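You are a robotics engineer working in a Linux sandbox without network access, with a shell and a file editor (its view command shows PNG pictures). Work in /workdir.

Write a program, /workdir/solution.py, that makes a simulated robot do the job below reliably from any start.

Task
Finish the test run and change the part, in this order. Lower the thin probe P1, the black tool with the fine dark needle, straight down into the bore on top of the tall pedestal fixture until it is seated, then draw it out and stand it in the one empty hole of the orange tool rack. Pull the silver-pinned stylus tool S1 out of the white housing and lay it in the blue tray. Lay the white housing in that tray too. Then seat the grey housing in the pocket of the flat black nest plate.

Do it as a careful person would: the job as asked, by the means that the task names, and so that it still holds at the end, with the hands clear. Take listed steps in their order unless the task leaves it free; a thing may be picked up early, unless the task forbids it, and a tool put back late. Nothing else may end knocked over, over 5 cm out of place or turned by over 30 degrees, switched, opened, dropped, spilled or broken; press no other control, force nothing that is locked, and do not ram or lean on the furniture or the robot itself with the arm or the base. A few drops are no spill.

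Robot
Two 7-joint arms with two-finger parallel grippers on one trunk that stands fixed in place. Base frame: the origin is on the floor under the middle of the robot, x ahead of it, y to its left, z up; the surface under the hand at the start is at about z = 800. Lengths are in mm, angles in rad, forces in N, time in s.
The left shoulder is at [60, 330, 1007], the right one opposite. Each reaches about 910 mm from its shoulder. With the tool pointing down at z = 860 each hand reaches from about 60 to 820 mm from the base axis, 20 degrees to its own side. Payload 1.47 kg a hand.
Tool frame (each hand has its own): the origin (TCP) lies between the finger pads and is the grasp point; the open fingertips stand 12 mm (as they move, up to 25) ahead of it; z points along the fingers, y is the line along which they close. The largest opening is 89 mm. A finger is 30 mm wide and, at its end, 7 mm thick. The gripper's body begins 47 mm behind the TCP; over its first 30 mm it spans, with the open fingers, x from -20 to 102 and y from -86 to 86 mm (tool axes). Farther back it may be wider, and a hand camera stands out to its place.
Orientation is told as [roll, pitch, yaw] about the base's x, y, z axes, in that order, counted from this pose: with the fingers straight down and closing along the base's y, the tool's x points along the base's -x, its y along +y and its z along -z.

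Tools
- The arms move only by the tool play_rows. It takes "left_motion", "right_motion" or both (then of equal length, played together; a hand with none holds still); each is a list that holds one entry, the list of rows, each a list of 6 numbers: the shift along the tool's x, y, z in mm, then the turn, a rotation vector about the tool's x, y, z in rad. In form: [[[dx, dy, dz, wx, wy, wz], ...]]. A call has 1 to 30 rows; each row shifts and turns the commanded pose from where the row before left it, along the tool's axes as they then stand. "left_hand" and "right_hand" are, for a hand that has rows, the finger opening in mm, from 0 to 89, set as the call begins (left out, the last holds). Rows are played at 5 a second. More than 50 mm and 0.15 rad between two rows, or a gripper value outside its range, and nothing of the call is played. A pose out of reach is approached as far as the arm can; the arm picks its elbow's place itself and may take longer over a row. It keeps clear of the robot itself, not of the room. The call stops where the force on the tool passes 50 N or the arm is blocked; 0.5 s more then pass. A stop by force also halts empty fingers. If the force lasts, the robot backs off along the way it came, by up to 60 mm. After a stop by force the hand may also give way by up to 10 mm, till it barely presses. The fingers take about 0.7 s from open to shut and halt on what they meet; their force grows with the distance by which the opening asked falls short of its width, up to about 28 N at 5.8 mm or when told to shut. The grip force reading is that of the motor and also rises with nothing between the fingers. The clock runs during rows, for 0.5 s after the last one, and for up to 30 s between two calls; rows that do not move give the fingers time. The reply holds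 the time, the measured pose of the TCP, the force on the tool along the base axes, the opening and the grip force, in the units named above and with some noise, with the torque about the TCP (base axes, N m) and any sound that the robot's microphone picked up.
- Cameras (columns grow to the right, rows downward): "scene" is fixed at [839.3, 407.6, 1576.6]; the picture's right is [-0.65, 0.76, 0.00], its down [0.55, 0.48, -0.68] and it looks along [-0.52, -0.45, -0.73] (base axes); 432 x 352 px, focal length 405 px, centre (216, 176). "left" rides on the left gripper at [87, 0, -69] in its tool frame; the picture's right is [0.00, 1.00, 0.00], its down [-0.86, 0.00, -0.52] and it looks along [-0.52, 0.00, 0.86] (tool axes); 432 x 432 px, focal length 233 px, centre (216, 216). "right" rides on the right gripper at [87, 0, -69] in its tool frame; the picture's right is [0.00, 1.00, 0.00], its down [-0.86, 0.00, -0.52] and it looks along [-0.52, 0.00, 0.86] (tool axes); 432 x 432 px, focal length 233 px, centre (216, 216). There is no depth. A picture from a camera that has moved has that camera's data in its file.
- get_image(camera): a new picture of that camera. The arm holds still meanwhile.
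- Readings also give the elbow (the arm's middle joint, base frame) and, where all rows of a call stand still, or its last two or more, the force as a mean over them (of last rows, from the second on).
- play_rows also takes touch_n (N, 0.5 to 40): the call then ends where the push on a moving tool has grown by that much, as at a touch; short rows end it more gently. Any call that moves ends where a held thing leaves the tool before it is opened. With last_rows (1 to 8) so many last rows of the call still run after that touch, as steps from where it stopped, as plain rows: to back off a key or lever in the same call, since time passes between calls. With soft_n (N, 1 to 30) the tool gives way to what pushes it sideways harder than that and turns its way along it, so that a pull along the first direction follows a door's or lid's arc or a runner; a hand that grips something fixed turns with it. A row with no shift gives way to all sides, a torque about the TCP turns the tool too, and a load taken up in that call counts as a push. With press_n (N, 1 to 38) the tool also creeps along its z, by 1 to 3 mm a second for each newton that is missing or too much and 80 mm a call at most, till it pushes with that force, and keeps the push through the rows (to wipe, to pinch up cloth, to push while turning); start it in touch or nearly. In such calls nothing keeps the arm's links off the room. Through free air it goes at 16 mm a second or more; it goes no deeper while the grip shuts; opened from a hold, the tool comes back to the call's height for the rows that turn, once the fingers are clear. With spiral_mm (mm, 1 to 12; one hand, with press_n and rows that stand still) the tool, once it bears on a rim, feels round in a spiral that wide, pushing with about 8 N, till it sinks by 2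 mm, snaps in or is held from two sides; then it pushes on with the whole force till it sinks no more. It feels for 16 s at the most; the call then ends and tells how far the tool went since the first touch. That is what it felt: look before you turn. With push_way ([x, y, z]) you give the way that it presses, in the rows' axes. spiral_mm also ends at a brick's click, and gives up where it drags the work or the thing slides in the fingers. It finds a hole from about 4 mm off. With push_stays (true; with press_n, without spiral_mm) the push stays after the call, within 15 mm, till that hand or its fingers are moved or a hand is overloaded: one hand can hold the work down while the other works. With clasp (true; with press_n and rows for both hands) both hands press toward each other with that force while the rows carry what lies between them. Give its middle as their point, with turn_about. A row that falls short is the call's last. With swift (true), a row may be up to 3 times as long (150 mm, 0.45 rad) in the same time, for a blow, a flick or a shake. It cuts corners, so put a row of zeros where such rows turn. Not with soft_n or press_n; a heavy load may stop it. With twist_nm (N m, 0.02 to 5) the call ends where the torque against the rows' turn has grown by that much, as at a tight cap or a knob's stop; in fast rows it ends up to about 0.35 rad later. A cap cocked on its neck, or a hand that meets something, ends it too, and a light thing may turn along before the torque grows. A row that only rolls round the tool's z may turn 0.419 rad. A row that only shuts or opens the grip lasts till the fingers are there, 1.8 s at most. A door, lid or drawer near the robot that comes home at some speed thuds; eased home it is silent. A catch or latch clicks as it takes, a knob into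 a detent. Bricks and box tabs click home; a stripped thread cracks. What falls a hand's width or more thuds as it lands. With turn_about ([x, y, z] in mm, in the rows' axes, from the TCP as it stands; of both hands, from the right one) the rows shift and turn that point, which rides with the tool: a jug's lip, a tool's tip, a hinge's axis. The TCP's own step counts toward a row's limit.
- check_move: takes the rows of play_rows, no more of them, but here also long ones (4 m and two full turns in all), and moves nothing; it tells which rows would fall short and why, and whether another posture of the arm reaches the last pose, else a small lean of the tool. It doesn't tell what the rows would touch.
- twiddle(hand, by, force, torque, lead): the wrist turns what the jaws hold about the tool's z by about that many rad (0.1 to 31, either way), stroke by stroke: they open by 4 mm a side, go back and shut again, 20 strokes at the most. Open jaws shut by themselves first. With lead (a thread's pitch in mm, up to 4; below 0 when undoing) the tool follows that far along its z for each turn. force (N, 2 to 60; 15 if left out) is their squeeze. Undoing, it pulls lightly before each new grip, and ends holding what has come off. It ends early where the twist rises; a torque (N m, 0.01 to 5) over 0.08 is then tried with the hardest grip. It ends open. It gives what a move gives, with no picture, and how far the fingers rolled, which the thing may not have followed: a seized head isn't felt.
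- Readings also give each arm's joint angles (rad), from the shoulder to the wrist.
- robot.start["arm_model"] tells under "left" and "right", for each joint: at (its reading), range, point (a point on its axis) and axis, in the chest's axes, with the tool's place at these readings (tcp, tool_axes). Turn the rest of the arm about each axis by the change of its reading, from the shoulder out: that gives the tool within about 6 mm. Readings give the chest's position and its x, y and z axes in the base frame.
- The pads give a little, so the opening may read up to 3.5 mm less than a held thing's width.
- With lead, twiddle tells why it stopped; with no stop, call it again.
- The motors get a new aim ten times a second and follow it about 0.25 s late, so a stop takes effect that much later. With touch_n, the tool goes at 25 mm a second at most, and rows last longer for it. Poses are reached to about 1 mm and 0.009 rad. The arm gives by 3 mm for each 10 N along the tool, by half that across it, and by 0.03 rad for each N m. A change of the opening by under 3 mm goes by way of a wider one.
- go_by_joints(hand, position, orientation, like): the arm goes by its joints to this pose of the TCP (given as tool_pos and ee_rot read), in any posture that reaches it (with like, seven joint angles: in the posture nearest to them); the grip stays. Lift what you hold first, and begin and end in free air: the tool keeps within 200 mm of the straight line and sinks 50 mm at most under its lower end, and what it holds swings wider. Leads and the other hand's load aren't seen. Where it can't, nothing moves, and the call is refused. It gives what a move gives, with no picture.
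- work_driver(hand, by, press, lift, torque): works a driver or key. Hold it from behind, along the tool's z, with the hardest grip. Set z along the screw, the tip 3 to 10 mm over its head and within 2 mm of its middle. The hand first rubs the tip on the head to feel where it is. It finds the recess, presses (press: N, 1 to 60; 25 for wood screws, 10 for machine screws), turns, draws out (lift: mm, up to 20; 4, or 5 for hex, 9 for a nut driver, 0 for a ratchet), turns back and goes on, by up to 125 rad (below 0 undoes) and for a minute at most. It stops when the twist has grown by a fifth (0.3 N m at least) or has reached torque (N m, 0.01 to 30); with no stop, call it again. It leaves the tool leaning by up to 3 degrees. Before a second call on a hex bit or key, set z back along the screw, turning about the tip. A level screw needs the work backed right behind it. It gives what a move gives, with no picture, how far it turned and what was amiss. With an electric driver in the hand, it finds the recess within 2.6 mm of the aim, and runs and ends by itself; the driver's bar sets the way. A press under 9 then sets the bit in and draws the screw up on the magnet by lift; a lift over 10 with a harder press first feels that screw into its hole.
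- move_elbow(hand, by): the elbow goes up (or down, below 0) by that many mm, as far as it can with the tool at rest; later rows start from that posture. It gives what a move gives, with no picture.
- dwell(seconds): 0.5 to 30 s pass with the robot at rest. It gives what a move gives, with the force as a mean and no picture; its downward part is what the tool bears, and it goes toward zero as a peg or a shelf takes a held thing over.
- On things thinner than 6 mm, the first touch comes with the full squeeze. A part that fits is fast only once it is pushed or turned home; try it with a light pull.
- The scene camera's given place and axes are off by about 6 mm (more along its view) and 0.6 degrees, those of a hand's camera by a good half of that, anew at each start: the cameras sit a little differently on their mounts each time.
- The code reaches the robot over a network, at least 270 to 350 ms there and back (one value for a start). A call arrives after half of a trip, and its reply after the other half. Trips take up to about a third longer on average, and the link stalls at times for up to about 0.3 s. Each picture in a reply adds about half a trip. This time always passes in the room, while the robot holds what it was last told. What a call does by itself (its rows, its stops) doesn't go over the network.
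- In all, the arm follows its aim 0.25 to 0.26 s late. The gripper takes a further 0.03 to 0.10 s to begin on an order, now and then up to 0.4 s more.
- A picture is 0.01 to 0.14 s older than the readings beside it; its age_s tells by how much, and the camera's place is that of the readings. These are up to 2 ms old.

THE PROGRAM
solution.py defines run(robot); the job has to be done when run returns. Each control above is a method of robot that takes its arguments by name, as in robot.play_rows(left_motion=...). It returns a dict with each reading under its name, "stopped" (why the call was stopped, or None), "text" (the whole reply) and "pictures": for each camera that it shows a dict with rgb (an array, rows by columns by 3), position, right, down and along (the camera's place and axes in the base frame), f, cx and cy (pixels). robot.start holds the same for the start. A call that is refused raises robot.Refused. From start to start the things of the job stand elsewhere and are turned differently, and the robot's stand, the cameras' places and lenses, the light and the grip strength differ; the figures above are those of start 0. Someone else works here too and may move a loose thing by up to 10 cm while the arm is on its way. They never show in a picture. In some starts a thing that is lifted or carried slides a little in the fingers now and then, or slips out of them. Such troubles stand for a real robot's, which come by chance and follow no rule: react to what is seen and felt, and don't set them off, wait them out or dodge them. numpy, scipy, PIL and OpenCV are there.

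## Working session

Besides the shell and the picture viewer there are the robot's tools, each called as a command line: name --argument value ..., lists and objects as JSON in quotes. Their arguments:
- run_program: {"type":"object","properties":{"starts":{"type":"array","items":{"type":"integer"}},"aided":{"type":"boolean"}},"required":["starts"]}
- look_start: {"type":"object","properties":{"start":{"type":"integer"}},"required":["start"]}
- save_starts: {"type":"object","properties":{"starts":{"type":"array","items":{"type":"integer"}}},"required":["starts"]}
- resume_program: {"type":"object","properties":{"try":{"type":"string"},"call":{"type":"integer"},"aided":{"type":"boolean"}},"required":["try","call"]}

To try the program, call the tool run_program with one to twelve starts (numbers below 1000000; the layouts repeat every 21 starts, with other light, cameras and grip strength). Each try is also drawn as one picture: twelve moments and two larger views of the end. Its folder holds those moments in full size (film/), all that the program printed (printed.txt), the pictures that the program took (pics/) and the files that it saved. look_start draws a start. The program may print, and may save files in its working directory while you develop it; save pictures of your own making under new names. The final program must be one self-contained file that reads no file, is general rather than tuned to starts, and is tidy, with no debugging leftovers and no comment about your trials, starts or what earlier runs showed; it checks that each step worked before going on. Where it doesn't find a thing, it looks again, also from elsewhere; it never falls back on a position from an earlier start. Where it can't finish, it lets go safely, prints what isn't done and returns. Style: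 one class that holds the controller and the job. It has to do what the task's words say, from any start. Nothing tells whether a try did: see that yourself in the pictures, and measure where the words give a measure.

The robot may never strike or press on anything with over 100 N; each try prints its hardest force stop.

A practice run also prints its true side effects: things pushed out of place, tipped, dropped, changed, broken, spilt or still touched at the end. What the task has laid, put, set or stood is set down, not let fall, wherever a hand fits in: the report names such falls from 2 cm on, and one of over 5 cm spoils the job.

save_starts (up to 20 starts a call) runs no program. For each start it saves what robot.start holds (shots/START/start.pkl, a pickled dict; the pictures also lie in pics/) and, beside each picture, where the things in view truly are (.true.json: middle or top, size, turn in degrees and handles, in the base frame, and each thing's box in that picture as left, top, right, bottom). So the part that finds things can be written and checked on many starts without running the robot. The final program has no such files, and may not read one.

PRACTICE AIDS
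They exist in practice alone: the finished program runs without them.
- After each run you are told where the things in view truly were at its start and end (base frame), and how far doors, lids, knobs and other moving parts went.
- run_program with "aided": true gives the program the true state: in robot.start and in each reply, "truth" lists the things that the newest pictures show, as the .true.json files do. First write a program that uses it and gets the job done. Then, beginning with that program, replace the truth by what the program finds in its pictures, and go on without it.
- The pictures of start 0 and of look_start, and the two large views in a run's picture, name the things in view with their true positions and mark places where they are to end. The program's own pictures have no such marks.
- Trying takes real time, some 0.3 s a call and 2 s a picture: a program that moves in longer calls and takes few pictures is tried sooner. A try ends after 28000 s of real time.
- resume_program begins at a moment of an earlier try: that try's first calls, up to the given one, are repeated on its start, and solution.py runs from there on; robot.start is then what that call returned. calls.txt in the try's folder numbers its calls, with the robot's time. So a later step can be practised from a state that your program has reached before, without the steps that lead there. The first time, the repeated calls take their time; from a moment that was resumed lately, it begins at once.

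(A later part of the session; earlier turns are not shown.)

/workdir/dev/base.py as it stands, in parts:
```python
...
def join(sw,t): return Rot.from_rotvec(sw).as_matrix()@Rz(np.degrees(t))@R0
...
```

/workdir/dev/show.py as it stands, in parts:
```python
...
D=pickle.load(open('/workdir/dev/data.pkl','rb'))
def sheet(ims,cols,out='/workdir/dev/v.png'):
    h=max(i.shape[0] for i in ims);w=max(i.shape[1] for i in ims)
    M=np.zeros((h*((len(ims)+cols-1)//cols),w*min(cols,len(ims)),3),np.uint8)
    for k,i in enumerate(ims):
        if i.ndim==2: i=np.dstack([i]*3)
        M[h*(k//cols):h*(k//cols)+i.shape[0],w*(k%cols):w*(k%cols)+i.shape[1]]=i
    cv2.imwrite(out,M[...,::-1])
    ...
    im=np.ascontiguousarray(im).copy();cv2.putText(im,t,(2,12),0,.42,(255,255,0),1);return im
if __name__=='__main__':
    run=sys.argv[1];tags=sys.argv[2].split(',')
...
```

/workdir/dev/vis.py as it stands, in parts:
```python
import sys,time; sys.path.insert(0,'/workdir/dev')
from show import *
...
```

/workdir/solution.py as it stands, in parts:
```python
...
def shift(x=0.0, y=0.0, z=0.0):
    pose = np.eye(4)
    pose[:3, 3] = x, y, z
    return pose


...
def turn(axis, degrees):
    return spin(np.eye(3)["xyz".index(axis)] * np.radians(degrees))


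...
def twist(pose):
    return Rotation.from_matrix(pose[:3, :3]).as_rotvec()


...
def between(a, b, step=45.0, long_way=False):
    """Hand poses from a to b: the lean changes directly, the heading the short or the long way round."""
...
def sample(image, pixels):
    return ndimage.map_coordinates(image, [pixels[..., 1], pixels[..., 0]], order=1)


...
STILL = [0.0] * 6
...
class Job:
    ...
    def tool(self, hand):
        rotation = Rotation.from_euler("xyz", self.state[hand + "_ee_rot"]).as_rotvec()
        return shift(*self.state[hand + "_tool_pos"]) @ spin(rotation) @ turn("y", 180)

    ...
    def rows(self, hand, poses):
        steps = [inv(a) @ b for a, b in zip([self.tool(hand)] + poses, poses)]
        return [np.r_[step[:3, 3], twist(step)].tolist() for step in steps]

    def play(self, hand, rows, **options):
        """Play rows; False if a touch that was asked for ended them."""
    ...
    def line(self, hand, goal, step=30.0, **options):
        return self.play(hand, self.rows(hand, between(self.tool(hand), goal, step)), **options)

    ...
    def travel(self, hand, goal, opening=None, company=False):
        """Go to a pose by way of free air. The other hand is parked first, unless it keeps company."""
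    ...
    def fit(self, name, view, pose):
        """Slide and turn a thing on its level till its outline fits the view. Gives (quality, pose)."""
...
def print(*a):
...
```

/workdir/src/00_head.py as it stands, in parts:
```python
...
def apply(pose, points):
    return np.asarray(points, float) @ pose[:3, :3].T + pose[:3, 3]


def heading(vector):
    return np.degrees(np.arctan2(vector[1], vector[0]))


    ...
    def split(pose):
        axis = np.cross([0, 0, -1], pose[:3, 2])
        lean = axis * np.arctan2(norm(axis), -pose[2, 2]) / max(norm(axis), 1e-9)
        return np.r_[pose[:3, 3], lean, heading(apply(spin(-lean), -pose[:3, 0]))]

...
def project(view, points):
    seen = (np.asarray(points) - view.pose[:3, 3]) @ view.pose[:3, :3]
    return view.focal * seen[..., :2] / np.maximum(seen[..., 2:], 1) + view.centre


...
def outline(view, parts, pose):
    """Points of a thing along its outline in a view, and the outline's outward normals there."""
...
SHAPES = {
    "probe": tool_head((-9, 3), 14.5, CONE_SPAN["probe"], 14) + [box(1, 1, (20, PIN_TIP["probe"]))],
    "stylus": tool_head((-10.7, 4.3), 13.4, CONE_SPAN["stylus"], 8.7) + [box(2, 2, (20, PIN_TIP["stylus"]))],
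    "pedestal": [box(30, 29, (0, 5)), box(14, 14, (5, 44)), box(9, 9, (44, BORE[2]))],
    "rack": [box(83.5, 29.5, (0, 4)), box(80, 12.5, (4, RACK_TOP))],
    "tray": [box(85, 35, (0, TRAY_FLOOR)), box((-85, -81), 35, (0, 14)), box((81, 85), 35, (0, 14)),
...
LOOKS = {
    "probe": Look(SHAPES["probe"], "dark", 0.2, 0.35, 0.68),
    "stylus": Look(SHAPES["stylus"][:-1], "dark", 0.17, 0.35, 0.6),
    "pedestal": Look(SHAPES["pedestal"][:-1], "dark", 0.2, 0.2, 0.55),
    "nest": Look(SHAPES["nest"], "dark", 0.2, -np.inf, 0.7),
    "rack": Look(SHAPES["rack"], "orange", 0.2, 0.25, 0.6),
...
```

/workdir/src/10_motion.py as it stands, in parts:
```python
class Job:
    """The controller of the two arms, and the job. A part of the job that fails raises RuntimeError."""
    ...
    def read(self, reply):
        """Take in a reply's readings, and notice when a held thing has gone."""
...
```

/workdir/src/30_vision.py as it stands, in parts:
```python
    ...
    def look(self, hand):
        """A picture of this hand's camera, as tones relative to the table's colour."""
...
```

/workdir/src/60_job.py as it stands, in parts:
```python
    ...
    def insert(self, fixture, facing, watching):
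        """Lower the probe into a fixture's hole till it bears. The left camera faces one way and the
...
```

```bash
        self.travel("right", self.aim("right", mouth + (0, 0, 20), 185, 48, swing, roll, 15), 0, company=True)
        for height in (13, 3):
            mouth = self.sight_needle(fixture, mouth)
            free = self.line("left", poised(height), 2.5, touch_n=3) and self.settle("left", poised(height), 0.4)
        for height, step, force in ((-5, 1, 2.5), (-22, 2, 4), (-42, 1, 4)):
            free = free and self.line("left", poised(height), step, touch_n=force)
        return (poised(0) - self.tool("left"))[2, 3]

    def draw_out(self, depth):
        self.line("left", shift(z=max(depth, 0) + 18) @ self.tool("left"), 3)

    # ---- The steps of the job

    def learn_bench(self):
        views = self.survey()
        self.things = {}
        quality, pose = best((quality * self.mouth("pedestal", view, apply(pose, BORE), 8)[0], pose)
                             for quality, pose, view in self.candidates("pedestal", views))
        if quality > 0.4:
            self.things["pedestal"] = pose
        self.where("pedestal")
        for hand in reversed(HANDS):
            correction = self.calibrate(hand)
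            for view in views:
                view.pose = view.pose @ correction if view.hand == hand else view.pose
        nested = []
        for quality, pose, view in self.candidates("white housing", views):
            pose = self.fit("white housing", view, shift(z=POCKET_FLOOR) @ pose)[1]
            nested.append((quality * self.fit("nest", view, shift(z=-POCKET_FLOOR) @ pose)[0], pose))
        quality, pose = best(nested)
        if quality < 0.4:
            raise RuntimeError("the white housing is not seen in the nest plate")
        for yaw in (0, 180):
            self.things["white housing"] = pose @ turn("z", yaw)
            self.things["nest"] = pose @ turn("z", yaw) @ shift(z=-POCKET_FLOOR)
            if self.stands_in("stylus", "white housing", views):
                break
        for name in ("rack", "tray", "grey housing", "probe"):
            for quality, pose, view in self.candidates(name, views)[:1]:
                if quality > max(0.72, LOOKS[name].match):
                    self.note(name, pose, view)
            self.where(name)

    def test_run(self):
        self.clicked = False
        depth = self.insert("pedestal", 15, 95)
        seated = 20 < depth < 39 and (self.clicked or depth > 31)
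        if seated:
            self.read(self.robot.dwell(seconds=1))
        if seated and apart(self.held["left"].grasp, HEAD_GRIP.grasp) > 4:
            self.release("left")
            self.settle("left", self.things["probe"] @ inv(HEAD_GRIP.grasp))
            self.close_on("probe", self.things["probe"], HEAD_GRIP)
        with suppress(RuntimeError):
            self.draw_out(depth)
        if not seated:
            raise RuntimeError("the probe did not go home in the bore")

    def rack_probe(self):
        depth = self.insert("rack", 135, 45)
        if not 24 < depth < 40:
            self.draw_out(depth)
            raise RuntimeError("the probe did not go into the rack's hole")
        self.release("left")
        self.fingers("left", HEAD_GRIP.opening)
        self.line("left", shift(z=55) @ self.tool("left"), 8)
        if not self.stands_in("probe", "rack", [self.look("left"), self.look("right")]):
            self.lost["probe"] = self.things.pop("probe")
            raise RuntimeError("the probe is not seen standing in the rack")

    def check_in_tray(self, name):
        view = self.overlook(self.things[name][:3, 3], 200)
        if not (self.confirm("tray", view) and self.confirm(name, view)):
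            self.find(name)
        corners = apply(inv(self.things["tray"]) @ self.things[name], np.vstack(SHAPES[name]))
        if (np.abs(corners[:, :2]) > (84, 34)).any():
            raise RuntimeError(f"the {name} does not lie in the tray")

    def lay_stylus(self):
        if not self.held and self.where("stylus")[2, 2] < -0.9:
            self.pick("stylus", self.cone_grips("stylus", HANDS, (50, -50), 11))
        hand = self.fetch("stylus", self.neck_grips(["right"]))
        self.put(hand, [turn("z", end) @ shift(-61, 0, TRAY_FLOOR + HEAD / 2 + dip / 4) @ turn("y", 90 + dip)
                        @ turn("z", face) for dip in ([15] if self.held[hand].squeeze else [0])
                        for end, face in product((0, 180), repeat=2)], "tray")
        self.check_in_tray("stylus")

    def lay_white_housing(self):
        hand = self.fetch("white housing", self.housing_grips(["right"], (8, 16, 25)))
        free_end = -np.sign((inv(self.where("tray")) @ self.where("stylus"))[0, 3])
        self.put(hand, [shift(37 * free_end, 0, TRAY_FLOOR) @ turn("z", yaw) for yaw in (0, 180)], "tray")
        self.check_in_tray("white housing")

    def seat_grey_housing(self):
        pockets = [shift(z=POCKET_FLOOR) @ turn("z", yaw) for yaw in (0, 180)]
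        grips = [grip for pocket, grip in product(pockets, self.housing_grips(["right"], (8, 16, 25)))
                 if self.stretch("right", self.where("nest") @ pocket @ inv(grip.grasp)) < 622]
        bottom = self.put(self.fetch("grey housing", grips), pockets, "nest")
        if not self.confirm("grey housing", self.overlook(self.things["nest"][:3, 3], 200)):
            self.find("grey housing")
        corners = apply(inv(self.things["nest"]) @ self.things["grey housing"], SHAPES["grey housing"][0])
        if bottom > TABLE + POCKET_FLOOR + 1.1 or (np.abs(corners[:, :2]) > (32.8, 21.8)).any():
            raise RuntimeError("the grey housing is not down in the pocket")

    def attempt(self, title, step):
        """Try a step again and again; every third time it begins afresh, with empty hands."""
        for count in range(ATTEMPTS):
            try:
                if count and count % 3 == 0:
                    for hand in list(self.held):
                        self.put_aside(hand)
                step()
                return True
            except (RuntimeError, self.robot.Refused) as trouble:
                print(f"While {title}: {trouble}")
        return False

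    def run(self):
        steps = [("finding the things on the bench", self.learn_bench),
                 ("seating probe P1 in the pedestal's bore", self.test_run),
                 ("standing P1 in the rack", self.rack_probe),
                 ("laying stylus S1 in the tray", self.lay_stylus),
                 ("laying the white housing in the tray", self.lay_white_housing),
                 ("seating the grey housing in the nest plate", self.seat_grey_housing)]
        while steps and self.attempt(*steps[0]):
            del steps[0]
        for hand in HANDS:
            with suppress(RuntimeError, self.robot.Refused):
                if hand in self.held:
                    self.put_aside(hand)
            with suppress(RuntimeError, self.robot.Refused):
                self.park(hand)
        print("Not done: " + "; ".join(title for title, _ in steps) if steps else "The job is done.")


def run(robot):
    Job(robot).run()
E
sed -i 's/^from itertools import product/from contextlib import suppress\nfrom itertools import product/' src/00_head.py
cat > dev/wrap.py <<'E'


# ---------------- development wrapper ----------------
import builtins, pickle, time, traceback
np.set_printoptions(suppress=True, precision=2, linewidth=200)
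def print(*a):
    builtins.print(*a); builtins.print('##', *a, file=open('out.txt', 'a'))
def _f(v):
    if isinstance(v, np.ndarray) and v.shape == (4, 4):
        return '<%.1f %.1f %.1f|x%.1f z%.0f t%.1f>' % (*v[:3, 3], heading(v[:3, 0]), heading(v[:3, 2]), np.degrees(np.arccos(np.clip(-v[2, 2], -1, 1))))
    if isinstance(v, np.ndarray): return str(v.round(1))
    if isinstance(v, SimpleNamespace): return 'view%d' % getattr(v, 'n', -1)
    if isinstance(v, (float, np.floating)): return '%.2f' % v
    if isinstance(v, (list, tuple)): return '[' + ' '.join(_f(x) for x in v[:5 if isinstance(v, tuple) else 2]) + ']'
    return str(v)[:60]
_depth = [0]; _views = []
def _log(*a): builtins.print(' ' * _depth[0], *a, file=open('out.txt', 'a'))
def _wrap(name, enter):
    f = getattr(Job, name)
    def g(self, *a, **k):
        head = '%s(%s)' % (name, ' '.join(_f(x) for x in a if not (isinstance(x, list) and x and isinstance(x[0], (Grip, np.ndarray)))))
        if enter: _log('%.0f' % self.state['time'], head)
        _depth[0] += 1
        try: r = f(self, *a, **k)
        except Exception as e:
            _depth[0] -= 1; _log('!', name, str(e)[:150]); raise
        _depth[0] -= 1
        extra = ''
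        if name in ('line', 'settle'):
            if r and (name == 'line' and apart(self.tool(a[0]), a[1]) < 5): return r
            extra = 'err %s %.1f F %s' % (_f((self.tool(a[0]) - a[1])[:3, 3]), askew(self.tool(a[0]), a[1]), self.state[a[0] + '_contact_force'])
        if name in ('glide', 'swing') and r: return r
        if name == 'close_on': h = a[2].hand; extra = 'w %s f %s G %s' % (self.state[h + '_width'], self.state[h + '_finger_force'], _f(self.held[h].grasp)); head = 'close_on(%s %s %s)' % (a[0], h, _f(self.tool(h)))
        if name == 'sight_needle': extra = 'G ' + _f(self.held['left'].grasp) + ' tip ' + _f(apply(self.tool('left') @ self.held['left'].grasp, (0, 0, 55)) - r)
        if name in ('confirm', 'stands_in'): extra = _f(self._q) + ' ' + _f(self.things.get(a[0]))
        if not enter or r is not None: _log('%.0f' % self.state['time'], head if not enter else name, '->', _f(r), extra)
        return r
    setattr(Job, name, g)
for _n in 'find pick put put_aside hand_over insert learn_bench test_run rack_probe lay_stylus lay_white_housing seat_grey_housing survey'.split(): _wrap(_n, True)
for _n in 'confirm stands_in candidates close_on sight_needle calibrate line settle glide swing'.split(): _wrap(_n, False)
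_look, _fit = Job.look, Job.fit
def look(self, hand):
    box_ = {}; robot = self.robot
    self.robot = SimpleNamespace(get_image=lambda camera: box_.setdefault('r', robot.get_image(camera=camera)))
    try: v = _look(self, hand)
    finally: self.robot = robot
    v.n = len(_views); self._q = 0.0
    _views.append(dict(hand=hand, rgb=box_['r']['pictures'][hand]['rgb'], pose=v.pose, tool=self.tool(hand), parts=self.hand_and_load(hand), things=dict(self.things), shapes=dict(self.shapes), holes=dict(self.holes),
                       held={h: dict(vars(l)) for h, l in self.held.items()}, time=self.state['time'], truth=box_['r'].get('truth')))
    return v
def fit(self, *a, **k):
    r = _fit(self, *a, **k); self._q = max(self._q, r[0]); return r
Job.look, Job.fit = look, fit
def run(robot):
    t = time.time(); c = time.process_time()
    try: Job(robot).run()
    except Exception: print(traceback.format_exc())
    finally: pickle.dump(_views, open('views.pkl', 'wb')); _log('real %.0f cpu %.0f views %d' % (time.time() - t, time.process_time() - c, len(_views)))
E
cat > build.sh <<'E'
#!/bin/sh
cd /workdir; cat src/*.py > solution.py
[ "$1" = final ] || cat dev/wrap.py >> solution.py
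python -m pyflakes solution.py 2>/dev/null; python -c "import solution" && wc -l solution.py
E
chmod +x build.sh; ./build.sh; df -h /workdir | tail -1
```

```text
1084 solution.py
/dev/vda        252G  2.2G   79G   3% /
```

run_program --starts '[0,3]'

```text
start 0: the program ran to its end; ended at 892 s after 537 calls; force stops 0; side effects: none; picture: runs/017_start0/film.png
truly, at the start (base frame, mm): thin probe tool middle [597.0, 17.0, 810.0], turned -164.0 degrees; pedestal fixture bore top [647.0, 91.0, 850.0], turned -90.0 degrees; left tool rack hole top [400.0, 254.0, 804.0], turned -90.0 degrees; stylus tool middle [689.0, -94.0, 843.0], turned -84.0 degrees; blue parts tray top [400.0, -180.0, 803.0], turned -90.0 degrees; reader housing middle [684.0, -78.0, 814.0], turned -90.0 degrees; reader housing middle [299.0, 135.0, 807.0], turned 172.0 degrees; nest plate pocket top [684.0, -78.0, 807.0], turned -90.0 degrees; stylus tool middle [400.0, 146.0, 838.0], turned -90.0 degrees; thick probe tool middle [400.0, 199.0, 837.0], turned -90.0 degrees; tool rack middle [400.0, 200.0, 820.0], turned -90.0 degrees; parts tray middle [400.0, -180.0, 807.0], turned -90.0 degrees; pedestal fixture middle [647.0, 91.0, 841.0], turned -90.0 degrees; nest plate middle [684.0, -78.0, 805.0], turned -90.0 degrees; key tool middle [700.0, 294.0, 850.0], turned -90.0 degrees
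truly, at the end (base frame, mm): thin probe tool middle [399.0, 255.0, 837.0], turned 134.0 degrees; pedestal fixture bore top [648.0, 92.0, 850.0], turned -90.0 degrees; left tool rack hole top [399.0, 254.0, 804.0], turned -90.0 degrees; stylus tool middle [399.0, -220.0, 814.0], turned -179.0 degrees; blue parts tray top [400.0, -180.0, 803.0], turned -90.0 degrees; reader housing middle [684.0, -77.0, 814.0], turned -90.0 degrees; reader housing middle [299.0, 135.0, 807.0], turned 172.0 degrees; nest plate pocket top [684.0, -78.0, 807.0], turned -90.0 degrees; memory card middle [268.0, -590.0, 820.0], turned -90.0 degrees; memory card middle [240.0, -590.0, 820.0], turned -90.0 degrees; thick probe tool middle [400.0, 200.0, 837.0], turned -90.0 degrees; memory card middle [212.0, -590.0, 820.0], turned -90.0 degrees; card stand middle [240.0, -590.0, 807.0], turned -90.0 degrees; tool rack middle [400.0, 200.0, 820.0], turned -90.0 degrees; stylus tool middle [400.0, 146.0, 838.0], turned -90.0 degrees; first block dowel pin middle [290.0, -700.0, 825.0], slid to 0.0 (shut 0.0, open 12.0)
truly, parts that move: slotted core turns from 0 (shut) to 90 (open) degrees: 0 at the start, 0 to 0 on the way, 0 at the end; scale power key slides from 0 (shut) to 1 (open) mm: -0 at the start, -0 to -0 on the way, -0 at the end; tare key slides from 0 (shut) to 1 (open) mm: -0 at the start, -0 to -0 on the way, -0 at the end; first block dowel pin slides from 0 (shut) to 12 (open) mm: 0 at the start, 0 to 0 on the way, 0 at the end
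While standing P1 in the rack: the probe slipped out of the fingers
While standing P1 in the rack: the probe slipped out of the fingers
While laying stylus S1 in the tray: the stylus does not lie in the tray
While laying stylus S1 in the tray: the left hand met something on its way to the stylus
While laying stylus S1 in the tray: the left hand met something on its way to the stylus
While laying stylus S1 in the tray: the left hand met something on its way to the stylus
While laying stylus S1 in the tray: the left hand met something on its way to the stylus
While laying stylus S1 in the tray: the left hand met something on its way to the stylus
While laying stylus S1 in the tray: the stylus is not seen from over it
While laying stylus S1 in the tray: the stylus is not seen from over it
While laying stylus S1 in the tray: the left hand met something on its way to the stylus
While laying stylus S1 in the tray: the left hand met something on its way to the stylus
Not done: laying stylus S1 in the tray; laying the white housing in the tray; seating the grey housing in the nest plate

start 3: the program ran to its end; ended at 507 s after 309 calls; force stops 0; side effects: none; picture: runs/017_start3/film.png
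truly, at the start (base frame, mm): thin probe tool middle [647.0, 17.0, 810.0], turned -164.0 degrees; pedestal fixture bore top [697.0, 91.0, 850.0], turned -90.0 degrees; left tool rack hole top [450.0, 254.0, 804.0], turned -90.0 degrees; stylus tool middle [739.0, -94.0, 843.0], turned -84.0 degrees; blue parts tray top [450.0, -180.0, 803.0], turned -90.0 degrees; reader housing middle [734.0, -78.0, 814.0], turned -90.0 degrees; reader housing middle [352.0, -53.0, 807.0], turned -114.0 degrees; nest plate pocket top [734.0, -78.0, 807.0], turned -90.0 degrees; stylus tool middle [450.0, 146.0, 838.0], turned -90.0 degrees; thick probe tool middle [450.0, 199.0, 837.0], turned -90.0 degrees; parts tray middle [450.0, -180.0, 807.0], turned -90.0 degrees; tool rack middle [450.0, 200.0, 820.0], turned -90.0 degrees
truly, at the end (base frame, mm): thin probe tool middle [450.0, 255.0, 837.0], turned -45.0 degrees; pedestal fixture bore top [696.0, 91.0, 850.0], turned -90.0 degrees; left tool rack hole top [450.0, 254.0, 804.0], turned -90.0 degrees; stylus tool middle [451.0, -221.0, 814.0], turned -179.0 degrees; blue parts tray top [450.0, -180.0, 803.0], turned -90.0 degrees; reader housing middle [451.0, -142.0, 811.0], turned 90.0 degrees; reader housing middle [735.0, -77.0, 815.0], turned -91.0 degrees; nest plate pocket top [734.0, -78.0, 807.0], turned -90.0 degrees; memory card middle [318.0, -590.0, 820.0], turned -90.0 degrees; memory card middle [290.0, -590.0, 820.0], turned -90.0 degrees; memory card middle [262.0, -590.0, 820.0], turned -90.0 degrees; card stand middle [290.0, -590.0, 807.0], turned -90.0 degrees; thick probe tool middle [450.0, 199.0, 837.0], turned -90.0 degrees; tool rack middle [450.0, 200.0, 820.0], turned -90.0 degrees;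 first block dowel pin middle [340.0, -700.0, 825.0], slid to 0.0 (shut 0.0, open 12.0); stylus tool middle [450.0, 146.0, 838.0], turned -90.0 degrees
truly, parts that move: slotted core turns from 0 (shut) to 90 (open) degrees: 0 at the start, 0 to 0 on the way, 0 at the end; first block dowel pin slides from 0 (shut) to 12 (open) mm: 0 at the start, 0 to 0 on the way, 0 at the end
While seating the grey housing in the nest plate: the grey housing is not down in the pocket
The job is done.
```

```bash
cd /workdir; cut -c1-190 runs/017_start3/out.txt; echo; sed -n '/test_run/,/does not lie/p' runs/017_start0/out.txt | cut -c1-190; tail -1 runs/017_start0/out.txt
```

```text
 0 learn_bench()
  0 survey()
  29 survey -> [view0 view1] 
  29 candidates(pedestal [view0 view1]) -> [[0.89 <707.8 94.5 800.0|x0.2 z0 t180.0> view2] [0.87 <702.5 91.7 800.0|x-0.5 z0 t180.0> view1]] 
  60 calibrate(left) -> <-3.7 -2.3 6.2|x0.3 z-73 t179.7> 
  97 calibrate(right) -> <-0.4 2.2 1.3|x-0.3 z100 t179.6> 
  97 candidates(white housing [view0 view1]) -> [[1.00 <743.9 -76.7 800.0|x90.2 z0 t180.0> view0] [1.00 <737.1 -81.8 800.0|x89.8 z0 t180.0> view3]] 
  97 stands_in(stylus white housing [view0 view1]) -> False 1.00 None
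  97 stands_in(stylus white housing [view0 view1]) -> True 1.00 <743.1 -93.4 866.5|x-175.1 z5 t0.0>
  97 candidates(rack [view0 view1]) -> [[0.99 <451.1 200.1 800.0|x90.1 z0 t180.0> view2] [0.87 <449.0 199.2 800.0|x89.9 z0 t180.0> view3]] 
  97 candidates(tray [view0 view1]) -> [[1.00 <451.6 -180.5 800.0|x89.8 z0 t180.0> view0] [1.00 <448.3 -179.3 800.0|x89.7 z0 t180.0> view1]] 
  97 candidates(grey housing [view0 view1]) -> [[1.00 <353.9 -53.7 800.0|x66.1 z0 t180.0> view0] [1.00 <352.8 -52.0 800.0|x67.1 z0 t180.0> view2]] 
  97 candidates(probe [view0 view1]) -> [[0.90 <652.6 -5.3 810.0|x105.7 z106 t90.0> view3] [0.78 <651.6 -3.7 810.0|x105.1 z105 t90.0> view1]] 
 97 test_run()
  97 insert(pedestal 15 95)
   97 pick(probe)
    114 confirm(probe view16) -> True 0.93 <653.2 -4.3 810.0|x106.1 z106 t90.0>
    123 settle(right <645.4 22.6 850.9|x106.1 z151 t0.0> 1.20) -> True err [ 0.7 -0.6 -0.1] 0.2 F [0.4, 0.3, -0.4]
    132 settle(right <645.4 22.6 826.9|x106.1 z151 t0.0>) -> True err [-0.1  0.2  1. ] 0.3 F [0.1, 0.5, 0.3]
    133 close_on(probe right <645.4 22.7 827.9|x106.0 z43 t0.3>) -> None w 13.3 f 28.0 G <-28.1 0.0 17.8|x-180.0 z-0 t90.1>
   136 pick -> right 
   136 hand_over()
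    152 settle(left <536.0 60.4 952.0|x10.1 z-85 t55.9> 1.50) -> True err [-1.1 -0.2 -0.4] 0.3 F [0.9, -0.7, -0.2]
    156 settle(left <538.6 34.1 934.0|x10.1 z-85 t55.9> 1) -> True err [-0.1  0.4 -0.2] 0.3 F [0.8, -0.2, -0.2]
    158 close_on(probe left <538.6 34.6 933.9|x10.0 z-85 t56.0>) -> None w 20.2 f 27.6 G <-0.1 0.0 17.4|x90.0 z-0 t167.8>
   175 confirm(pedestal view17) -> True 0.63 <697.8 89.4 800.0|x-0.3 z0 t180.0>
   181 sight_needle(pedestal [697.8  89.4 882. ]) -> [696.4  91.  882. ] G <0.5 -1.0 16.7|x90.2 z7 t169.4> tip [ 1.3  1.3 31.5]
   186 settle(left <693.6 91.6 966.5|x-164.8 z9 t10.6> 0.40) -> True err [ 0.  -0.  -0.3] 0.3 F [-0.7, -0.8, -0.4]
   186 sight_needle(pedestal [696.4  91.  882. ]) -> [696.6  91.  882. ] G <0.5 -1.1 16.5|x90.2 z7 t169.6> tip [ 0.   0.3 12.9]
   191 settle(left <693.9 91.7 956.3|x-164.8 z8 t10.4> 0.40) -> True err [ 0.1  0.1 -0.3] 0.3 F [0.5, -0.6, 0.3]
   201 line(left <693.9 91.7 911.3|x-164.8 z8 t10.4> 1) -> False err [-1.2 -0.3  8.8] 0.1 F [-0.1, 0.4, 2.9]
  201 insert -> 33.20 
 207 rack_probe()
  207 insert(rack 135 45)
   217 confirm(rack view22) -> True 0.72 <450.0 200.5 800.0|x90.2 z0 t180.0>
   224 sight_needle(rack [449.8 254.5 840. ]) -> [450.  253.7 840. ] G <0.8 -0.9 16.4|x90.2 z7 t170.2> tip [-0.1  0.3 32.7]
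   233 settle(left <450.5 251.4 924.3|x-44.8 z128 t9.8> 0.40) -> True err [ 0.7  1.1 -0.1] 0.4 F [-0.2, -0.3, 0.0]
   233 sight_needle(rack [450.  253.7 840. ]) -> [450.4 253.9 840. ] G <-0.1 -1.0 15.9|x90.2 z6 t168.2> tip [ 1.5 -0.1 13.6]
   243 settle(left <451.8 250.6 913.5|x-44.8 z129 t11.8> 0.40) -> True err [-0.1  1.2 -0.1] 0.4 F [-0.8, -0.7, 0.2]
   252 line(left <451.8 250.6 868.5|x-44.8 z129 t11.8> 1) -> False err [0.4 1.5 7.9] 0.4 F [-0.6, -0.3, 0.1]
  252 insert -> 34.10 
  257 stands_in(probe rack [view27 view28]) -> True 0.77 <449.9 255.6 860.0|x45.4 z-135 t0.0>
 257 lay_stylus()
  257 pick(stylus)
   271 confirm(stylus view29) -> True 0.96 <737.8 -93.2 866.5|x-174.0 z6 t0.0>
   275 settle(right <724.2 -94.7 894.3|x-174.0 z6 t50.0> 1.20) -> True err [-0.4 -0.7  0.6] 0.2 F [-0.8, -0.2, 0.0]
   284 settle(right <724.2 -94.7 870.3|x-174.0 z6 t50.0>) -> True err [0.7 0.7 0.1] 0.2 F [0.3, 0.0, 0.3]
   286 close_on(stylus right <724.9 -94.1 870.4|x-174.3 z6 t50.0>) -> None w 39.2 f 6.7 G <-5.3 0.0 12.4|x-0.0 z-0 t130.0>
  288 pick -> right 
  288 put(right tray)
   296 confirm(tray view30) -> True 0.95 <450.2 -179.7 800.0|x89.9 z0 t180.0>
   303 settle(right <450.1 -241.1 848.8|x89.9 z90 t25.0> 1.20) -> True err [0.3 0.2 0. ] 0.2 F [0.4, -0.4, -0.6]
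   312 settle(right <450.1 -241.1 836.8|x89.9 z90 t25.0> 0.40) -> True err [0.3 0.2 0.8] 0.2 F [-0.3, -1.1, 0.2]
   314 line(right <450.1 -241.1 822.8|x89.9 z90 t25.0> 1) -> False err [1.  0.2 9.4] 0.4 F [-0.7, 0.1, 0.9]
  318 put -> 801.69 
  328 confirm(tray view31) -> True 0.93 <450.2 -179.6 800.0|x90.2 z0 t180.0>
  328 confirm(stylus view31) -> True 0.93 <451.4 -243.1 813.5|x90.3 z90 t90.0>
 328 lay_white_housing()
  328 pick(white housing)
   336 confirm(white housing view32) -> True 0.99 <734.7 -77.4 807.0|x-90.1 z0 t180.0>
   342 settle(right <731.9 -77.4 857.3|x-0.1 z-0 t8.0> 1.20) -> True err [-0.4 -0.1  0.9] 0.3 F [0.1, -0.1, -0.7]
   352 settle(right <731.9 -77.4 833.3|x-0.1 z-0 t8.0>) -> True err [-0.1  0.1  2.2] 0.5 F [-0.2, 0.8, 0.1]
   354 close_on(white housing right <732.1 -77.2 835.8|x0.0 z-4 t8.0>) -> None w 61.9 f 28.1 G <-1.4 0.0 28.9|x90.0 z0 t8.0>
  356 pick -> right 
  356 put(right tray)
   366 confirm(tray view33) -> True 0.93 <449.6 -179.2 800.0|x90.0 z0 t180.0>
   371 settle(right <452.3 -142.2 850.3|x180.0 z180 t8.0> 1.20) -> True err [-0.5  0.2 -0.1] 0.1 F [0.3, 0.6, 0.6]
   380 settle(right <452.3 -142.2 838.3|x180.0 z180 t8.0> 0.40) -> True err [-0.6 -0.3  1. ] 0.4 F [-1.1, -0.2, 0.2]
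   382 line(right <452.3 -142.2 824.3|x180.0 z180 t8.0> 1) -> False err [ 1.  -0.3  8.4] 0.4 F [0.2, -0.3, -0.4]
  386 put -> 803.63 
  396 confirm(tray view34) -> True 0.89 <450.2 -178.6 800.0|x89.9 z0 t180.0>
  396 confirm(white housing view34) -> True 1.00 <450.7 -142.0 803.5|x90.3 z0 t180.0>
 396 seat_grey_housing()
  396 pick(grey housing)
   404 confirm(grey housing view35) -> True 0.96 <352.0 -52.8 800.0|x-113.9 z0 t180.0>
   408 settle(right <349.4 -51.6 850.3|x-23.9 z-24 t8.0> 1.20) -> True err [ 0.2 -0.6  0.7] 0.4 F [0.0, 0.4, -0.1]
   416 settle(right <349.4 -51.6 826.3|x-23.9 z-24 t8.0>) -> True err [-0.1 -0.4 -0.2] 0.3 F [-0.7, -0.4, -0.7]
   418 close_on(grey housing right <349.3 -52.0 826.1|x-23.8 z-26 t7.8>) -> None w 61.9 f 27.8 G <-0.8 0.0 26.2|x90.0 z0 t7.8>
  420 pick -> right 
  420 put(right nest)
   426 confirm(nest view36) -> True 0.99 <734.2 -77.0 800.0|x-90.3 z0 t180.0>
   432 settle(right <731.4 -77.0 851.1|x-0.3 z-0 t7.8> 1.20) -> True err [-0.3  0.1  0.5] 0.4 F [0.6, 0.1, -0.6]
   440 settle(right <731.4 -77.0 839.1|x-0.3 z-0 t7.8> 0.40) -> True err [ 0.1  0.1 -0.3] 0.4 F [-1.1, -0.2, -0.1]
   442 line(right <731.4 -77.0 825.1|x-0.3 z-0 t7.8> 1) -> False err [ 2.  -0.6 10.1] 0.4 F [-0.1, 0.2, 1.0]
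  445 put -> 808.94 
  454 confirm(grey housing view37) -> True 0.99 <736.1 -77.2 807.0|x-89.8 z1 t180.0>
 ! seat_grey_housing the grey housing is not down in the pocket
## While seating the grey housing in the nest plate: the grey housing is not down in the pocket
 454 seat_grey_housing()
  454 pick(grey housing)
   461 confirm(grey housing view38) -> True 1.00 <736.4 -77.1 807.0|x-90.0 z1 t180.0>
   467 settle(right <733.6 -77.1 857.3|x0.0 z0 t8.0> 1.20) -> True err [-0.3 -0.  -0.4] 0.2 F [0.7, 0.4, -0.1]
   472 settle(right <733.6 -77.1 833.3|x0.0 z0 t8.0>) -> True err [-0.2 -0.   0.1] 0.2 F [-0.6, -0.1, 0.8]
   473 close_on(grey housing right <733.4 -77.2 833.3|x-0.0 z-2 t8.1>) -> None w 62.3 f 28.0 G <-0.7 0.0 26.5|x90.0 z0 t8.1>
  475 pick -> right 
  475 put(right nest)
   480 confirm(nest view39) -> True 0.99 <734.0 -77.0 800.0|x-90.4 z0 t180.0>
   484 settle(right <731.0 -77.0 851.3|x-0.4 z-0 t8.1> 1.20) -> True err [-0.7 -0.3 -0.9] 0.5 F [0.4, 1.0, -0.4]
   488 settle(right <731.0 -77.0 839.3|x-0.4 z-0 t8.1> 0.40) -> True err [-0.3 -0.1 -0.1] 0.2 F [0.5, 0.5, -0.3]
   491 line(right <731.0 -77.0 825.3|x-0.4 z-0 t8.1> 1) -> False err [ 0.5 -0.5  8. ] 0.2 F [0.4, 0.1, -0.2]
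  494 put -> 806.95 
  502 confirm(grey housing view40) -> True 1.00 <734.6 -77.1 807.0|x-90.4 z-180 t180.0>
## The job is done.
 real 509 cpu 19 views 41

 99 test_run()
  99 insert(pedestal 15 95)
   99 pick(probe)
    115 confirm(probe view16) -> True 0.94 <603.1 -5.0 810.0|x105.8 z106 t90.0>
    121 settle(right <595.5 21.9 850.9|x105.8 z151 t0.0> 1.20) -> True err [-0.4 -0.4 -0.9] 0.4 F [0.6, -0.2, 0.2]
    127 settle(right <595.5 21.9 826.9|x105.8 z151 t0.0>) -> True err [ 0.2 -0.2  0.2] 0.2 F [-0.2, 0.8, -0.2]
    128 close_on(probe right <595.6 21.7 827.0|x105.7 z106 t0.1>) -> None w 13.0 f 27.8 G <-27.8 0.0 16.9|x-180.0 z-0 t90.1>
   131 pick -> right 
   131 hand_over()
    148 settle(left <495.7 40.5 953.5|x10.1 z-85 t55.9> 1.50) -> True err [-0.7  0.   0.1] 0.1 F [0.8, 1.2, 0.1]
    155 settle(left <498.2 14.1 935.6|x10.1 z-85 t55.9> 1) -> True err [-0.7 -0.5  0. ] 0.0 F [-0.6, 0.3, 0.4]
    157 close_on(probe left <498.1 13.8 935.3|x10.1 z-84 t56.1>) -> None w 21.1 f 28.1 G <0.2 0.0 16.6|x90.0 z-0 t168.0>
   174 confirm(pedestal view17) -> True 0.68 <647.2 89.9 800.0|x-0.4 z0 t180.0>
   181 sight_needle(pedestal [647.2  89.9 882. ]) -> [646.4  91.5 882. ] G <0.3 -0.2 15.1|x90.5 z12 t167.7> tip [-0.6  1.4 33.8]
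   190 settle(left <643.4 91.5 964.8|x-164.5 z4 t12.3> 0.40) -> True err [ 0.1 -0.2 -0.1] 0.4 F [-1.2, -0.2, 0.0]
   190 sight_needle(pedestal [646.4  91.5 882. ]) -> [646.6  91.7 882. ] G <-0.2 -0.1 14.7|x90.6 z12 t167.4> tip [-0.  -0.2 13.4]
   200 settle(left <643.2 91.6 954.3|x-164.4 z3 t12.6> 0.40) -> True err [ 0.1 -0.2  0.8] 0.4 F [-1.1, 0.1, -1.0]
   209 line(left <643.2 91.6 909.3|x-164.4 z3 t12.6> 1) -> False err [0.9 0.6 9.3] 0.5 F [-0.9, -1.6, 2.6]
  209 insert -> 32.66 
 215 rack_probe()
  215 insert(rack 135 45)
   ! glide the probe slipped out of the fingers
  ! insert the probe slipped out of the fingers
 ! rack_probe the probe slipped out of the fingers
## While standing P1 in the rack: the probe slipped out of the fingers
 223 rack_probe()
  223 insert(rack 135 45)
   223 find(probe)
    229 candidates(probe [view22]) -> [[0.90 <447.5 6.5 810.0|x-78.4 z-78 t90.0> view22] [0.89 <447.1 5.3 809.0|x101.2 z0 t180.0> view22]] 
    234 candidates(probe [view23]) -> [[0.86 <447.6 6.7 810.0|x-78.4 z-78 t90.0> view23] [0.59 <449.7 1.3 809.0|x9.6 z0 t180.0> view23]] 
   234 pick(probe)
    248 confirm(probe view24) -> True 0.94 <447.7 6.5 810.0|x-77.8 z-78 t90.0>
    253 settle(right <453.6 -20.9 850.9|x-77.8 z-33 t0.0> 1.20) -> True err [ 0.1 -0.4  0.9] 0.4 F [0.1, -0.1, -0.1]
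    262 settle(right <453.6 -20.9 826.9|x-77.8 z-33 t0.0>) -> True err [-0.5 -1.4 -0.4] 0.6 F [0.3, 0.3, -0.2]
    264 close_on(probe right <452.8 -21.4 826.6|x-78.1 z-123 t0.4>) -> None w 13.3 f 27.7 G <-28.4 0.0 16.5|x-180.0 z-0 t90.3>
   266 pick -> right 
   266 hand_over()
    280 settle(left <495.7 40.4 952.4|x10.1 z-85 t55.9> 1.50) -> True err [-0.1 -1.1  0.6] 0.3 F [0.5, 0.2, 0.3]
    285 settle(left <498.2 14.0 934.4|x10.1 z-85 t55.9> 1) -> True err [ 0.5  0.2 -0.1] 0.4 F [0.7, 0.1, 0.5]
    287 close_on(probe left <498.8 14.3 934.5|x10.3 z-84 t55.4>) -> None w 19.9 f 28.3 G <-0.7 -0.0 17.2|x90.0 z0 t168.3>
   302 confirm(rack view25) -> True 0.80 <399.6 200.3 800.0|x90.1 z0 t180.0>
   304 swing(right <395.1 159.3 923.3|x147.1 z66 t50.0>) -> False 
   312 sight_needle(rack [399.5 254.3 840. ]) -> [399.9 253.9 840. ] G <-0.1 0.1 17.1|x89.9 z-2 t169.6> tip [-1.4  0.7 31.7]
   322 settle(left <402.2 251.9 924.8|x-45.1 z137 t10.4> 0.40) -> True err [ 0.1 -0.2  0.6] 0.2 F [1.4, 0.4, 0.0]
   322 sight_needle(rack [399.9 253.9 840. ]) -> [399.5 253.7 840. ] G <0.2 0.3 16.6|x89.9 z-2 t169.3> tip [ 0.9 -0.4 14.1]
   332 settle(left <401.8 252.0 914.3|x-45.1 z137 t10.7> 0.40) -> True err [0.4 0.2 0.3] 0.2 F [0.1, -0.5, 0.2]
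   ! line the probe slipped out of the fingers
  ! insert the probe slipped out of the fingers
 ! rack_probe the probe slipped out of the fingers
## While standing P1 in the rack: the probe slipped out of the fingers
 337 rack_probe()
  337 insert(rack 135 45)
   337 find(probe)
    351 stands_in(probe rack [view30]) -> True 0.82 <399.1 255.2 860.0|x49.5 z-131 t0.0>
   351 pick(probe)
    366 confirm(probe view31) -> True 0.81 <399.4 255.0 860.0|x50.0 z-130 t0.0>
    371 settle(left <396.7 257.3 900.6|x140.0 z-40 t12.0> 1.20) -> True err [ 0.8 -0.2  0.5] 0.3 F [0.0, 0.4, -0.1]
    380 settle(left <396.7 257.3 876.6|x140.0 z-40 t12.0>) -> True err [0.8 0.5 0.2] 0.3 F [0.2, 1.2, -0.1]
    382 close_on(probe left <397.5 257.9 876.8|x139.9 z-39 t12.1>) -> None w 20.3 f 28.1 G <0.3 0.0 17.1|x90.0 z-0 t167.9>
   385 pick -> left 
   395 confirm(rack view32) -> True 0.75 <399.3 200.6 800.0|x90.4 z0 t180.0>
   397 swing(right <394.5 159.5 923.3|x147.1 z66 t50.0>) -> False 
   405 sight_needle(rack [398.9 254.6 840. ]) -> [399.1 254.4 840. ] G <1.1 1.0 16.5|x89.5 z-14 t169.5> tip [ 0.1  3.4 32.7]
   414 settle(left <401.5 254.3 924.4|x-45.6 z149 t10.5> 0.40) -> True err [ 0.2 -0.2 -0.3] 0.3 F [0.2, -0.2, -0.7]
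   414 sight_needle(rack [399.1 254.4 840. ]) -> [399.1 254.4 840. ] G <0.9 0.7 16.5|x89.6 z-11 t169.5> tip [-0.4 -0.4 12.7]
   424 settle(left <401.4 253.8 914.4|x-45.4 z145 t10.5> 0.40) -> True err [-0.6  1.   1. ] 0.4 F [-0.5, -0.2, -0.6]
   433 line(left <401.4 253.8 869.4|x-45.4 z145 t10.5> 1) -> False err [-0.1 -0.2  7.2] 0.3 F [-0.5, 0.4, -0.1]
  433 insert -> 34.79 
  438 stands_in(probe rack [view37 view38]) -> True 0.75 <399.3 254.5 860.0|x45.2 z-135 t0.0>
 438 lay_stylus()
  438 pick(stylus)
   453 confirm(stylus view39) -> True 0.97 <690.4 -93.9 866.5|x-174.2 z6 t0.0>
   460 settle(right <676.8 -95.3 894.3|x-174.2 z6 t50.0> 1.20) -> True err [ 0.3 -0.7 -0.3] 0.3 F [0.6, -0.7, 0.6]
   469 settle(right <676.8 -95.3 870.3|x-174.2 z6 t50.0>) -> True err [0.1 0.2 0.3] 0.1 F [-0.1, -0.1, -0.1]
   471 close_on(stylus right <676.7 -95.2 870.5|x-174.1 z6 t49.9>) -> None w 39.4 f 7.8 G <-5.8 0.0 13.1|x0.0 z0 t130.1>
  474 pick -> right 
  474 put(right tray)
   482 confirm(tray view40) -> True 0.95 <399.9 -179.5 800.0|x90.0 z0 t180.0>
   486 settle(right <399.9 -240.8 849.6|x90.0 z90 t25.1> 1.20) -> True err [ 0.7 -0.3 -0.7] 0.3 F [-0.3, 0.0, -0.3]
   496 settle(right <399.9 -240.8 837.6|x90.0 z90 t25.1> 0.40) -> True err [-0.9 -0.5 -0.7] 0.2 F [0.3, 0.0, -0.1]
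   498 line(right <399.9 -240.8 823.6|x90.0 z90 t25.1> 1) -> False err [-0.1  0.3  8.8] 0.2 F [0.3, 0.0, 0.3]
  501 put -> 801.24 
  512 confirm(tray view41) -> True 0.97 <400.0 -180.5 800.0|x90.1 z0 t180.0>
  512 confirm(stylus view41) -> False 0.97 <399.8 -240.2 813.5|x90.1 z90 t90.0>
  512 find(stylus)
   519 candidates(stylus [view42]) -> [[0.66 <401.8 -237.9 813.5|x-149.2 z-149 t90.0> view42] [0.54 <381.6 -252.4 814.2|x89.9 z0 t180.0> view42]] 
   525 candidates(stylus [view43]) -> [[0.57 <417.4 -252.1 814.2|x87.7 z0 t180.0> view43] [0.55 <381.7 -252.5 814.2|x89.7 z0 t180.0> view43]] 
   529 candidates(stylus [view44]) -> [[0.51 <382.1 -252.8 814.2|x90.4 z0 t180.0> view44]] 
   536 candidates(stylus [view45]) -> [[0.73 <396.9 -246.8 813.5|x102.7 z103 t90.0> view45] [0.63 <158.3 -512.5 810.7|x1.9 z0 t180.0> view45]] 
   536 survey()
   571 survey -> [view46 view47] 
   571 candidates(stylus [view46 view47]) -> [[0.90 <709.1 299.3 810.0|x98.3 z98 t90.0> view48] [0.86 <753.7 304.7 810.7|x100.4 z0 t180.0> view48]] 
   579 candidates(stylus [view50]) -> [[0.69 <706.8 280.5 810.7|x89.3 z0 t180.0> view50] [0.64 <687.0 259.1 810.7|x93.3 z0 t180.0> view50]] 
 ! lay_stylus the stylus does not lie in the tray
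 real 741 cpu 51 views 86
```

```bash
cd /workdir; cat > dev/rv.py <<'E'
import sys,glob,pickle,time,os
sys.path.insert(0,'/workdir/dev')
exec(''.join(open(f).read() for f in sorted(glob.glob('/workdir/src/*.py'))))
np.set_printoptions(suppress=True,precision=2,linewidth=220)
def sheet(ims,cols,out='/workdir/dev/v.png'):
    h=max(i.shape[0] for i in ims);w=max(i.shape[1] for i in ims)
    M=np.zeros((h*((len(ims)+cols-1)//cols),w*min(cols,len(ims)),3),np.uint8)
    for k,i in enumerate(ims):
        if i.ndim==2: i=np.dstack([i]*3)
        M[h*(k//cols):h*(k//cols)+i.shape[0],w*(k%cols):w*(k%cols)+i.shape[1]]=i
    cv2.imwrite(out,M[...,::-1])
def lab(im,t):
    im=np.ascontiguousarray(im).copy();cv2.putText(im,t,(2,12),0,.42,(255,255,0),1);return im
START=pickle.load(open('/workdir/shots/0/start.pkl','rb'))
_c={}
def views(run):
    if run not in _c: _c.clear();_c[run]=pickle.load(open(f'/workdir/runs/{run}/views.pkl','rb'))
    return _c[run]
def setup(run,n):
    d=views(run)[n];h=d['hand'];P=d['pose']
    pic=dict(rgb=d['rgb'],f=232.9,cx=216,cy=216,position=P[:3,3],right=P[:3,0],down=P[:3,1],along=P[:3,2])
    j=Job(SimpleNamespace(start=START,get_image=lambda camera:{'pictures':{h:pic}}))
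    j.camera_offset={h:np.eye(4)};j.tool=lambda h:d['tool'];j.hand_and_load=lambda h:d['parts'];j.things=dict(d['things']);j.shapes.update({k:x for k,x in d['shapes'].items() if k not in SHAPES});j.holes=d['holes']
    j.held={k:SimpleNamespace(**x) for k,x in d['held'].items()}
    v=j.look(h);v.rgb=d['rgb'];v.n=n;return j,v
def draw(v,items,scale=1,crop=None,gamma=1):
    im=cv2.resize((255*(v.rgb/255)**gamma).astype(np.uint8),None,fx=scale,fy=scale,interpolation=cv2.INTER_CUBIC)
    for n,p in items:
        for u in project(v,apply(p,outline(v,LOOKS[n][0],p)[0])): cv2.circle(im,tuple(int(a) for a in ((u+.5)*scale)),0,(255,0,0))
    if crop:
        c=((project(v,apply(items[0][1],np.vstack(LOOKS[items[0][0]][0])).mean(0))+.5)*scale).astype(int);im=cv2.getRectSubPix(im,(crop,crop),(float(c[0]),float(c[1])))
    return lab(im,str(v.n))
def F(v): return '<%.1f %.1f %.1f|x%.1f z%.0f t%.1f>' % (*v[:3, 3], heading(v[:3, 0]), heading(v[:3, 2]), np.degrees(np.arccos(np.clip(-v[2, 2], -1, 1))))
if __name__=='__main__':
    sheet([lab(views(a.split(':')[0])[int(n)]['rgb'],a.split(':')[0]+' '+n) for a in sys.argv[1:] for n in a.split(':')[1].split(',')],4)
E
python dev/rv.py 017_start0:39,41,42,45,48,50,22,30
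```

```text
(no output)
```

View /workdir/dev/v.png

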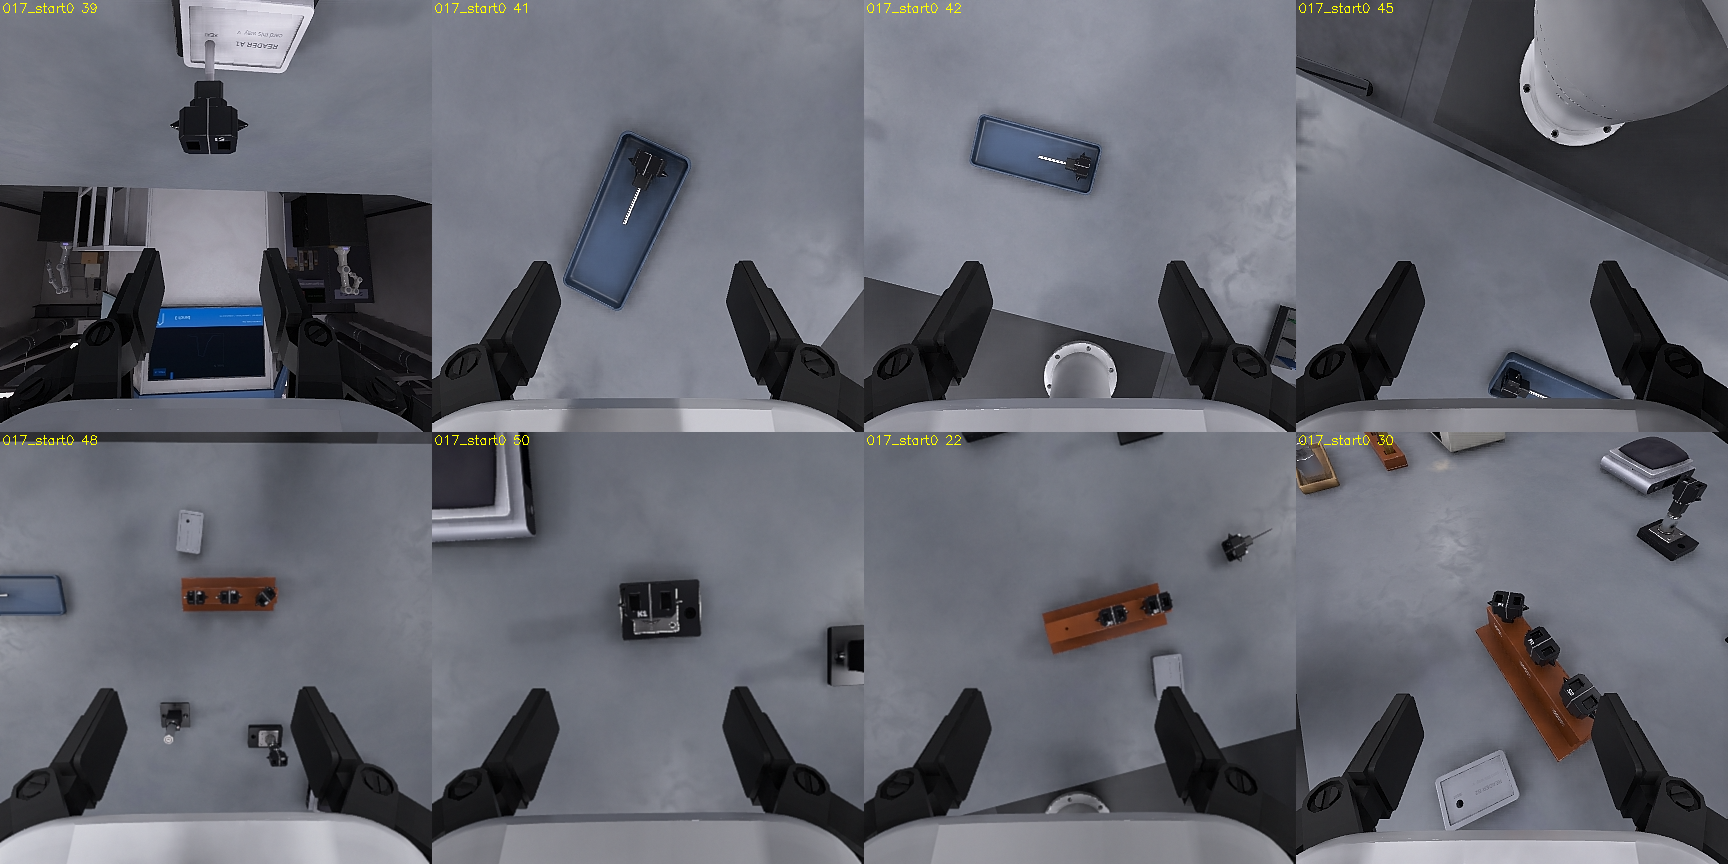

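```bash
cd /workdir; cat > dev/t6.py <<'E'
from rv import *
j,v=setup('017_start0',41);p=j.things['stylus']@shift(z=-3)
c=v.rgb.astype(np.float32)+4;c/=np.median(c[v.clear>0],axis=0)
pts,n=outline(v,LOOKS['stylus'].parts,p);u=project(v,apply(p,pts))
for s in (-2.5,2.5): print(np.array([np.percentile(sample(c[...,k],u+s*n),[10,50,90]) for k in range(3)]).T)
q,pp=j.fit('stylus',v,p);print(q,F(pp))
E
python dev/t6.py
cat src/*.py > solution.py; cat >> solution.py <<'E'
np.set_printoptions(suppress=True, precision=1, linewidth=200)
def run(robot):
    j=Job(robot);f=open('out.txt','w')
    def e(h,g): return np.r_[(j.tool(h)-g)[:3,3],np.degrees(twist(j.tool(h)@inv(g)))].round(1)
    for h,g in (('right',shift(731,-177,850)@turn('z',180)@turn('y',188)),('left',shift(450,100,915)@turn('z',135)@turn('y',168))):
        j.travel(h,shift(z=45)@g);print(h,'start',e(h,shift(z=45)@g),file=f)
        R=g[:3,:3].T
        for d in ((0,.5,0),(0,-.5,0),(.5,0,0),(-.5,0,0)):
            o=[]
            for i in range(6): j.play(h,[[*(R@d),0,0,0]]);o.append(e(h,shift(z=45)@g)[:3])
            print(d,*o,file=f)
        for rep in range(2):
            j.line(h,shift(z=40)@g)
            for z in range(36,0,-4):
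                if rep==0: j.play(h,[[*(R@(0,0,-2)),0,0,0]]*2,touch_n=4)
                else: j.play(h,[[*(R@(shift(z=z)@g-j.tool(h))[:3,3]/2),0,0,0]]*2,touch_n=4)
                print(rep,z,j.state['time'],e(h,shift(z=z)@g),file=f)
        j.line(h,shift(z=40)@g);print('up',e(h,shift(z=40)@g),file=f);j.line(h,g,2,touch_n=4);print('down',e(h,g),file=f)
        for i in range(4): j.play(h,[STILL]*3);print('still',e(h,g),file=f)
        for n in (3,8):
            j.line(h,shift(z=40)@g);j.play(h,j.rows(h,between(j.tool(h),g,4))+[STILL]*n,touch_n=4);print('down+still',n,e(h,g),file=f)
    f.close()
E
```

```text
[[0.18 0.18 0.2 ]
 [0.31 0.3  0.31]
 [0.44 0.44 0.44]]
[[0.2  0.23 0.27]
 [0.35 0.41 0.47]
 [0.44 0.49 0.57]]
0.5978886485099792 <400.1 -242.0 813.5|x90.6 z91 t90.0>
```

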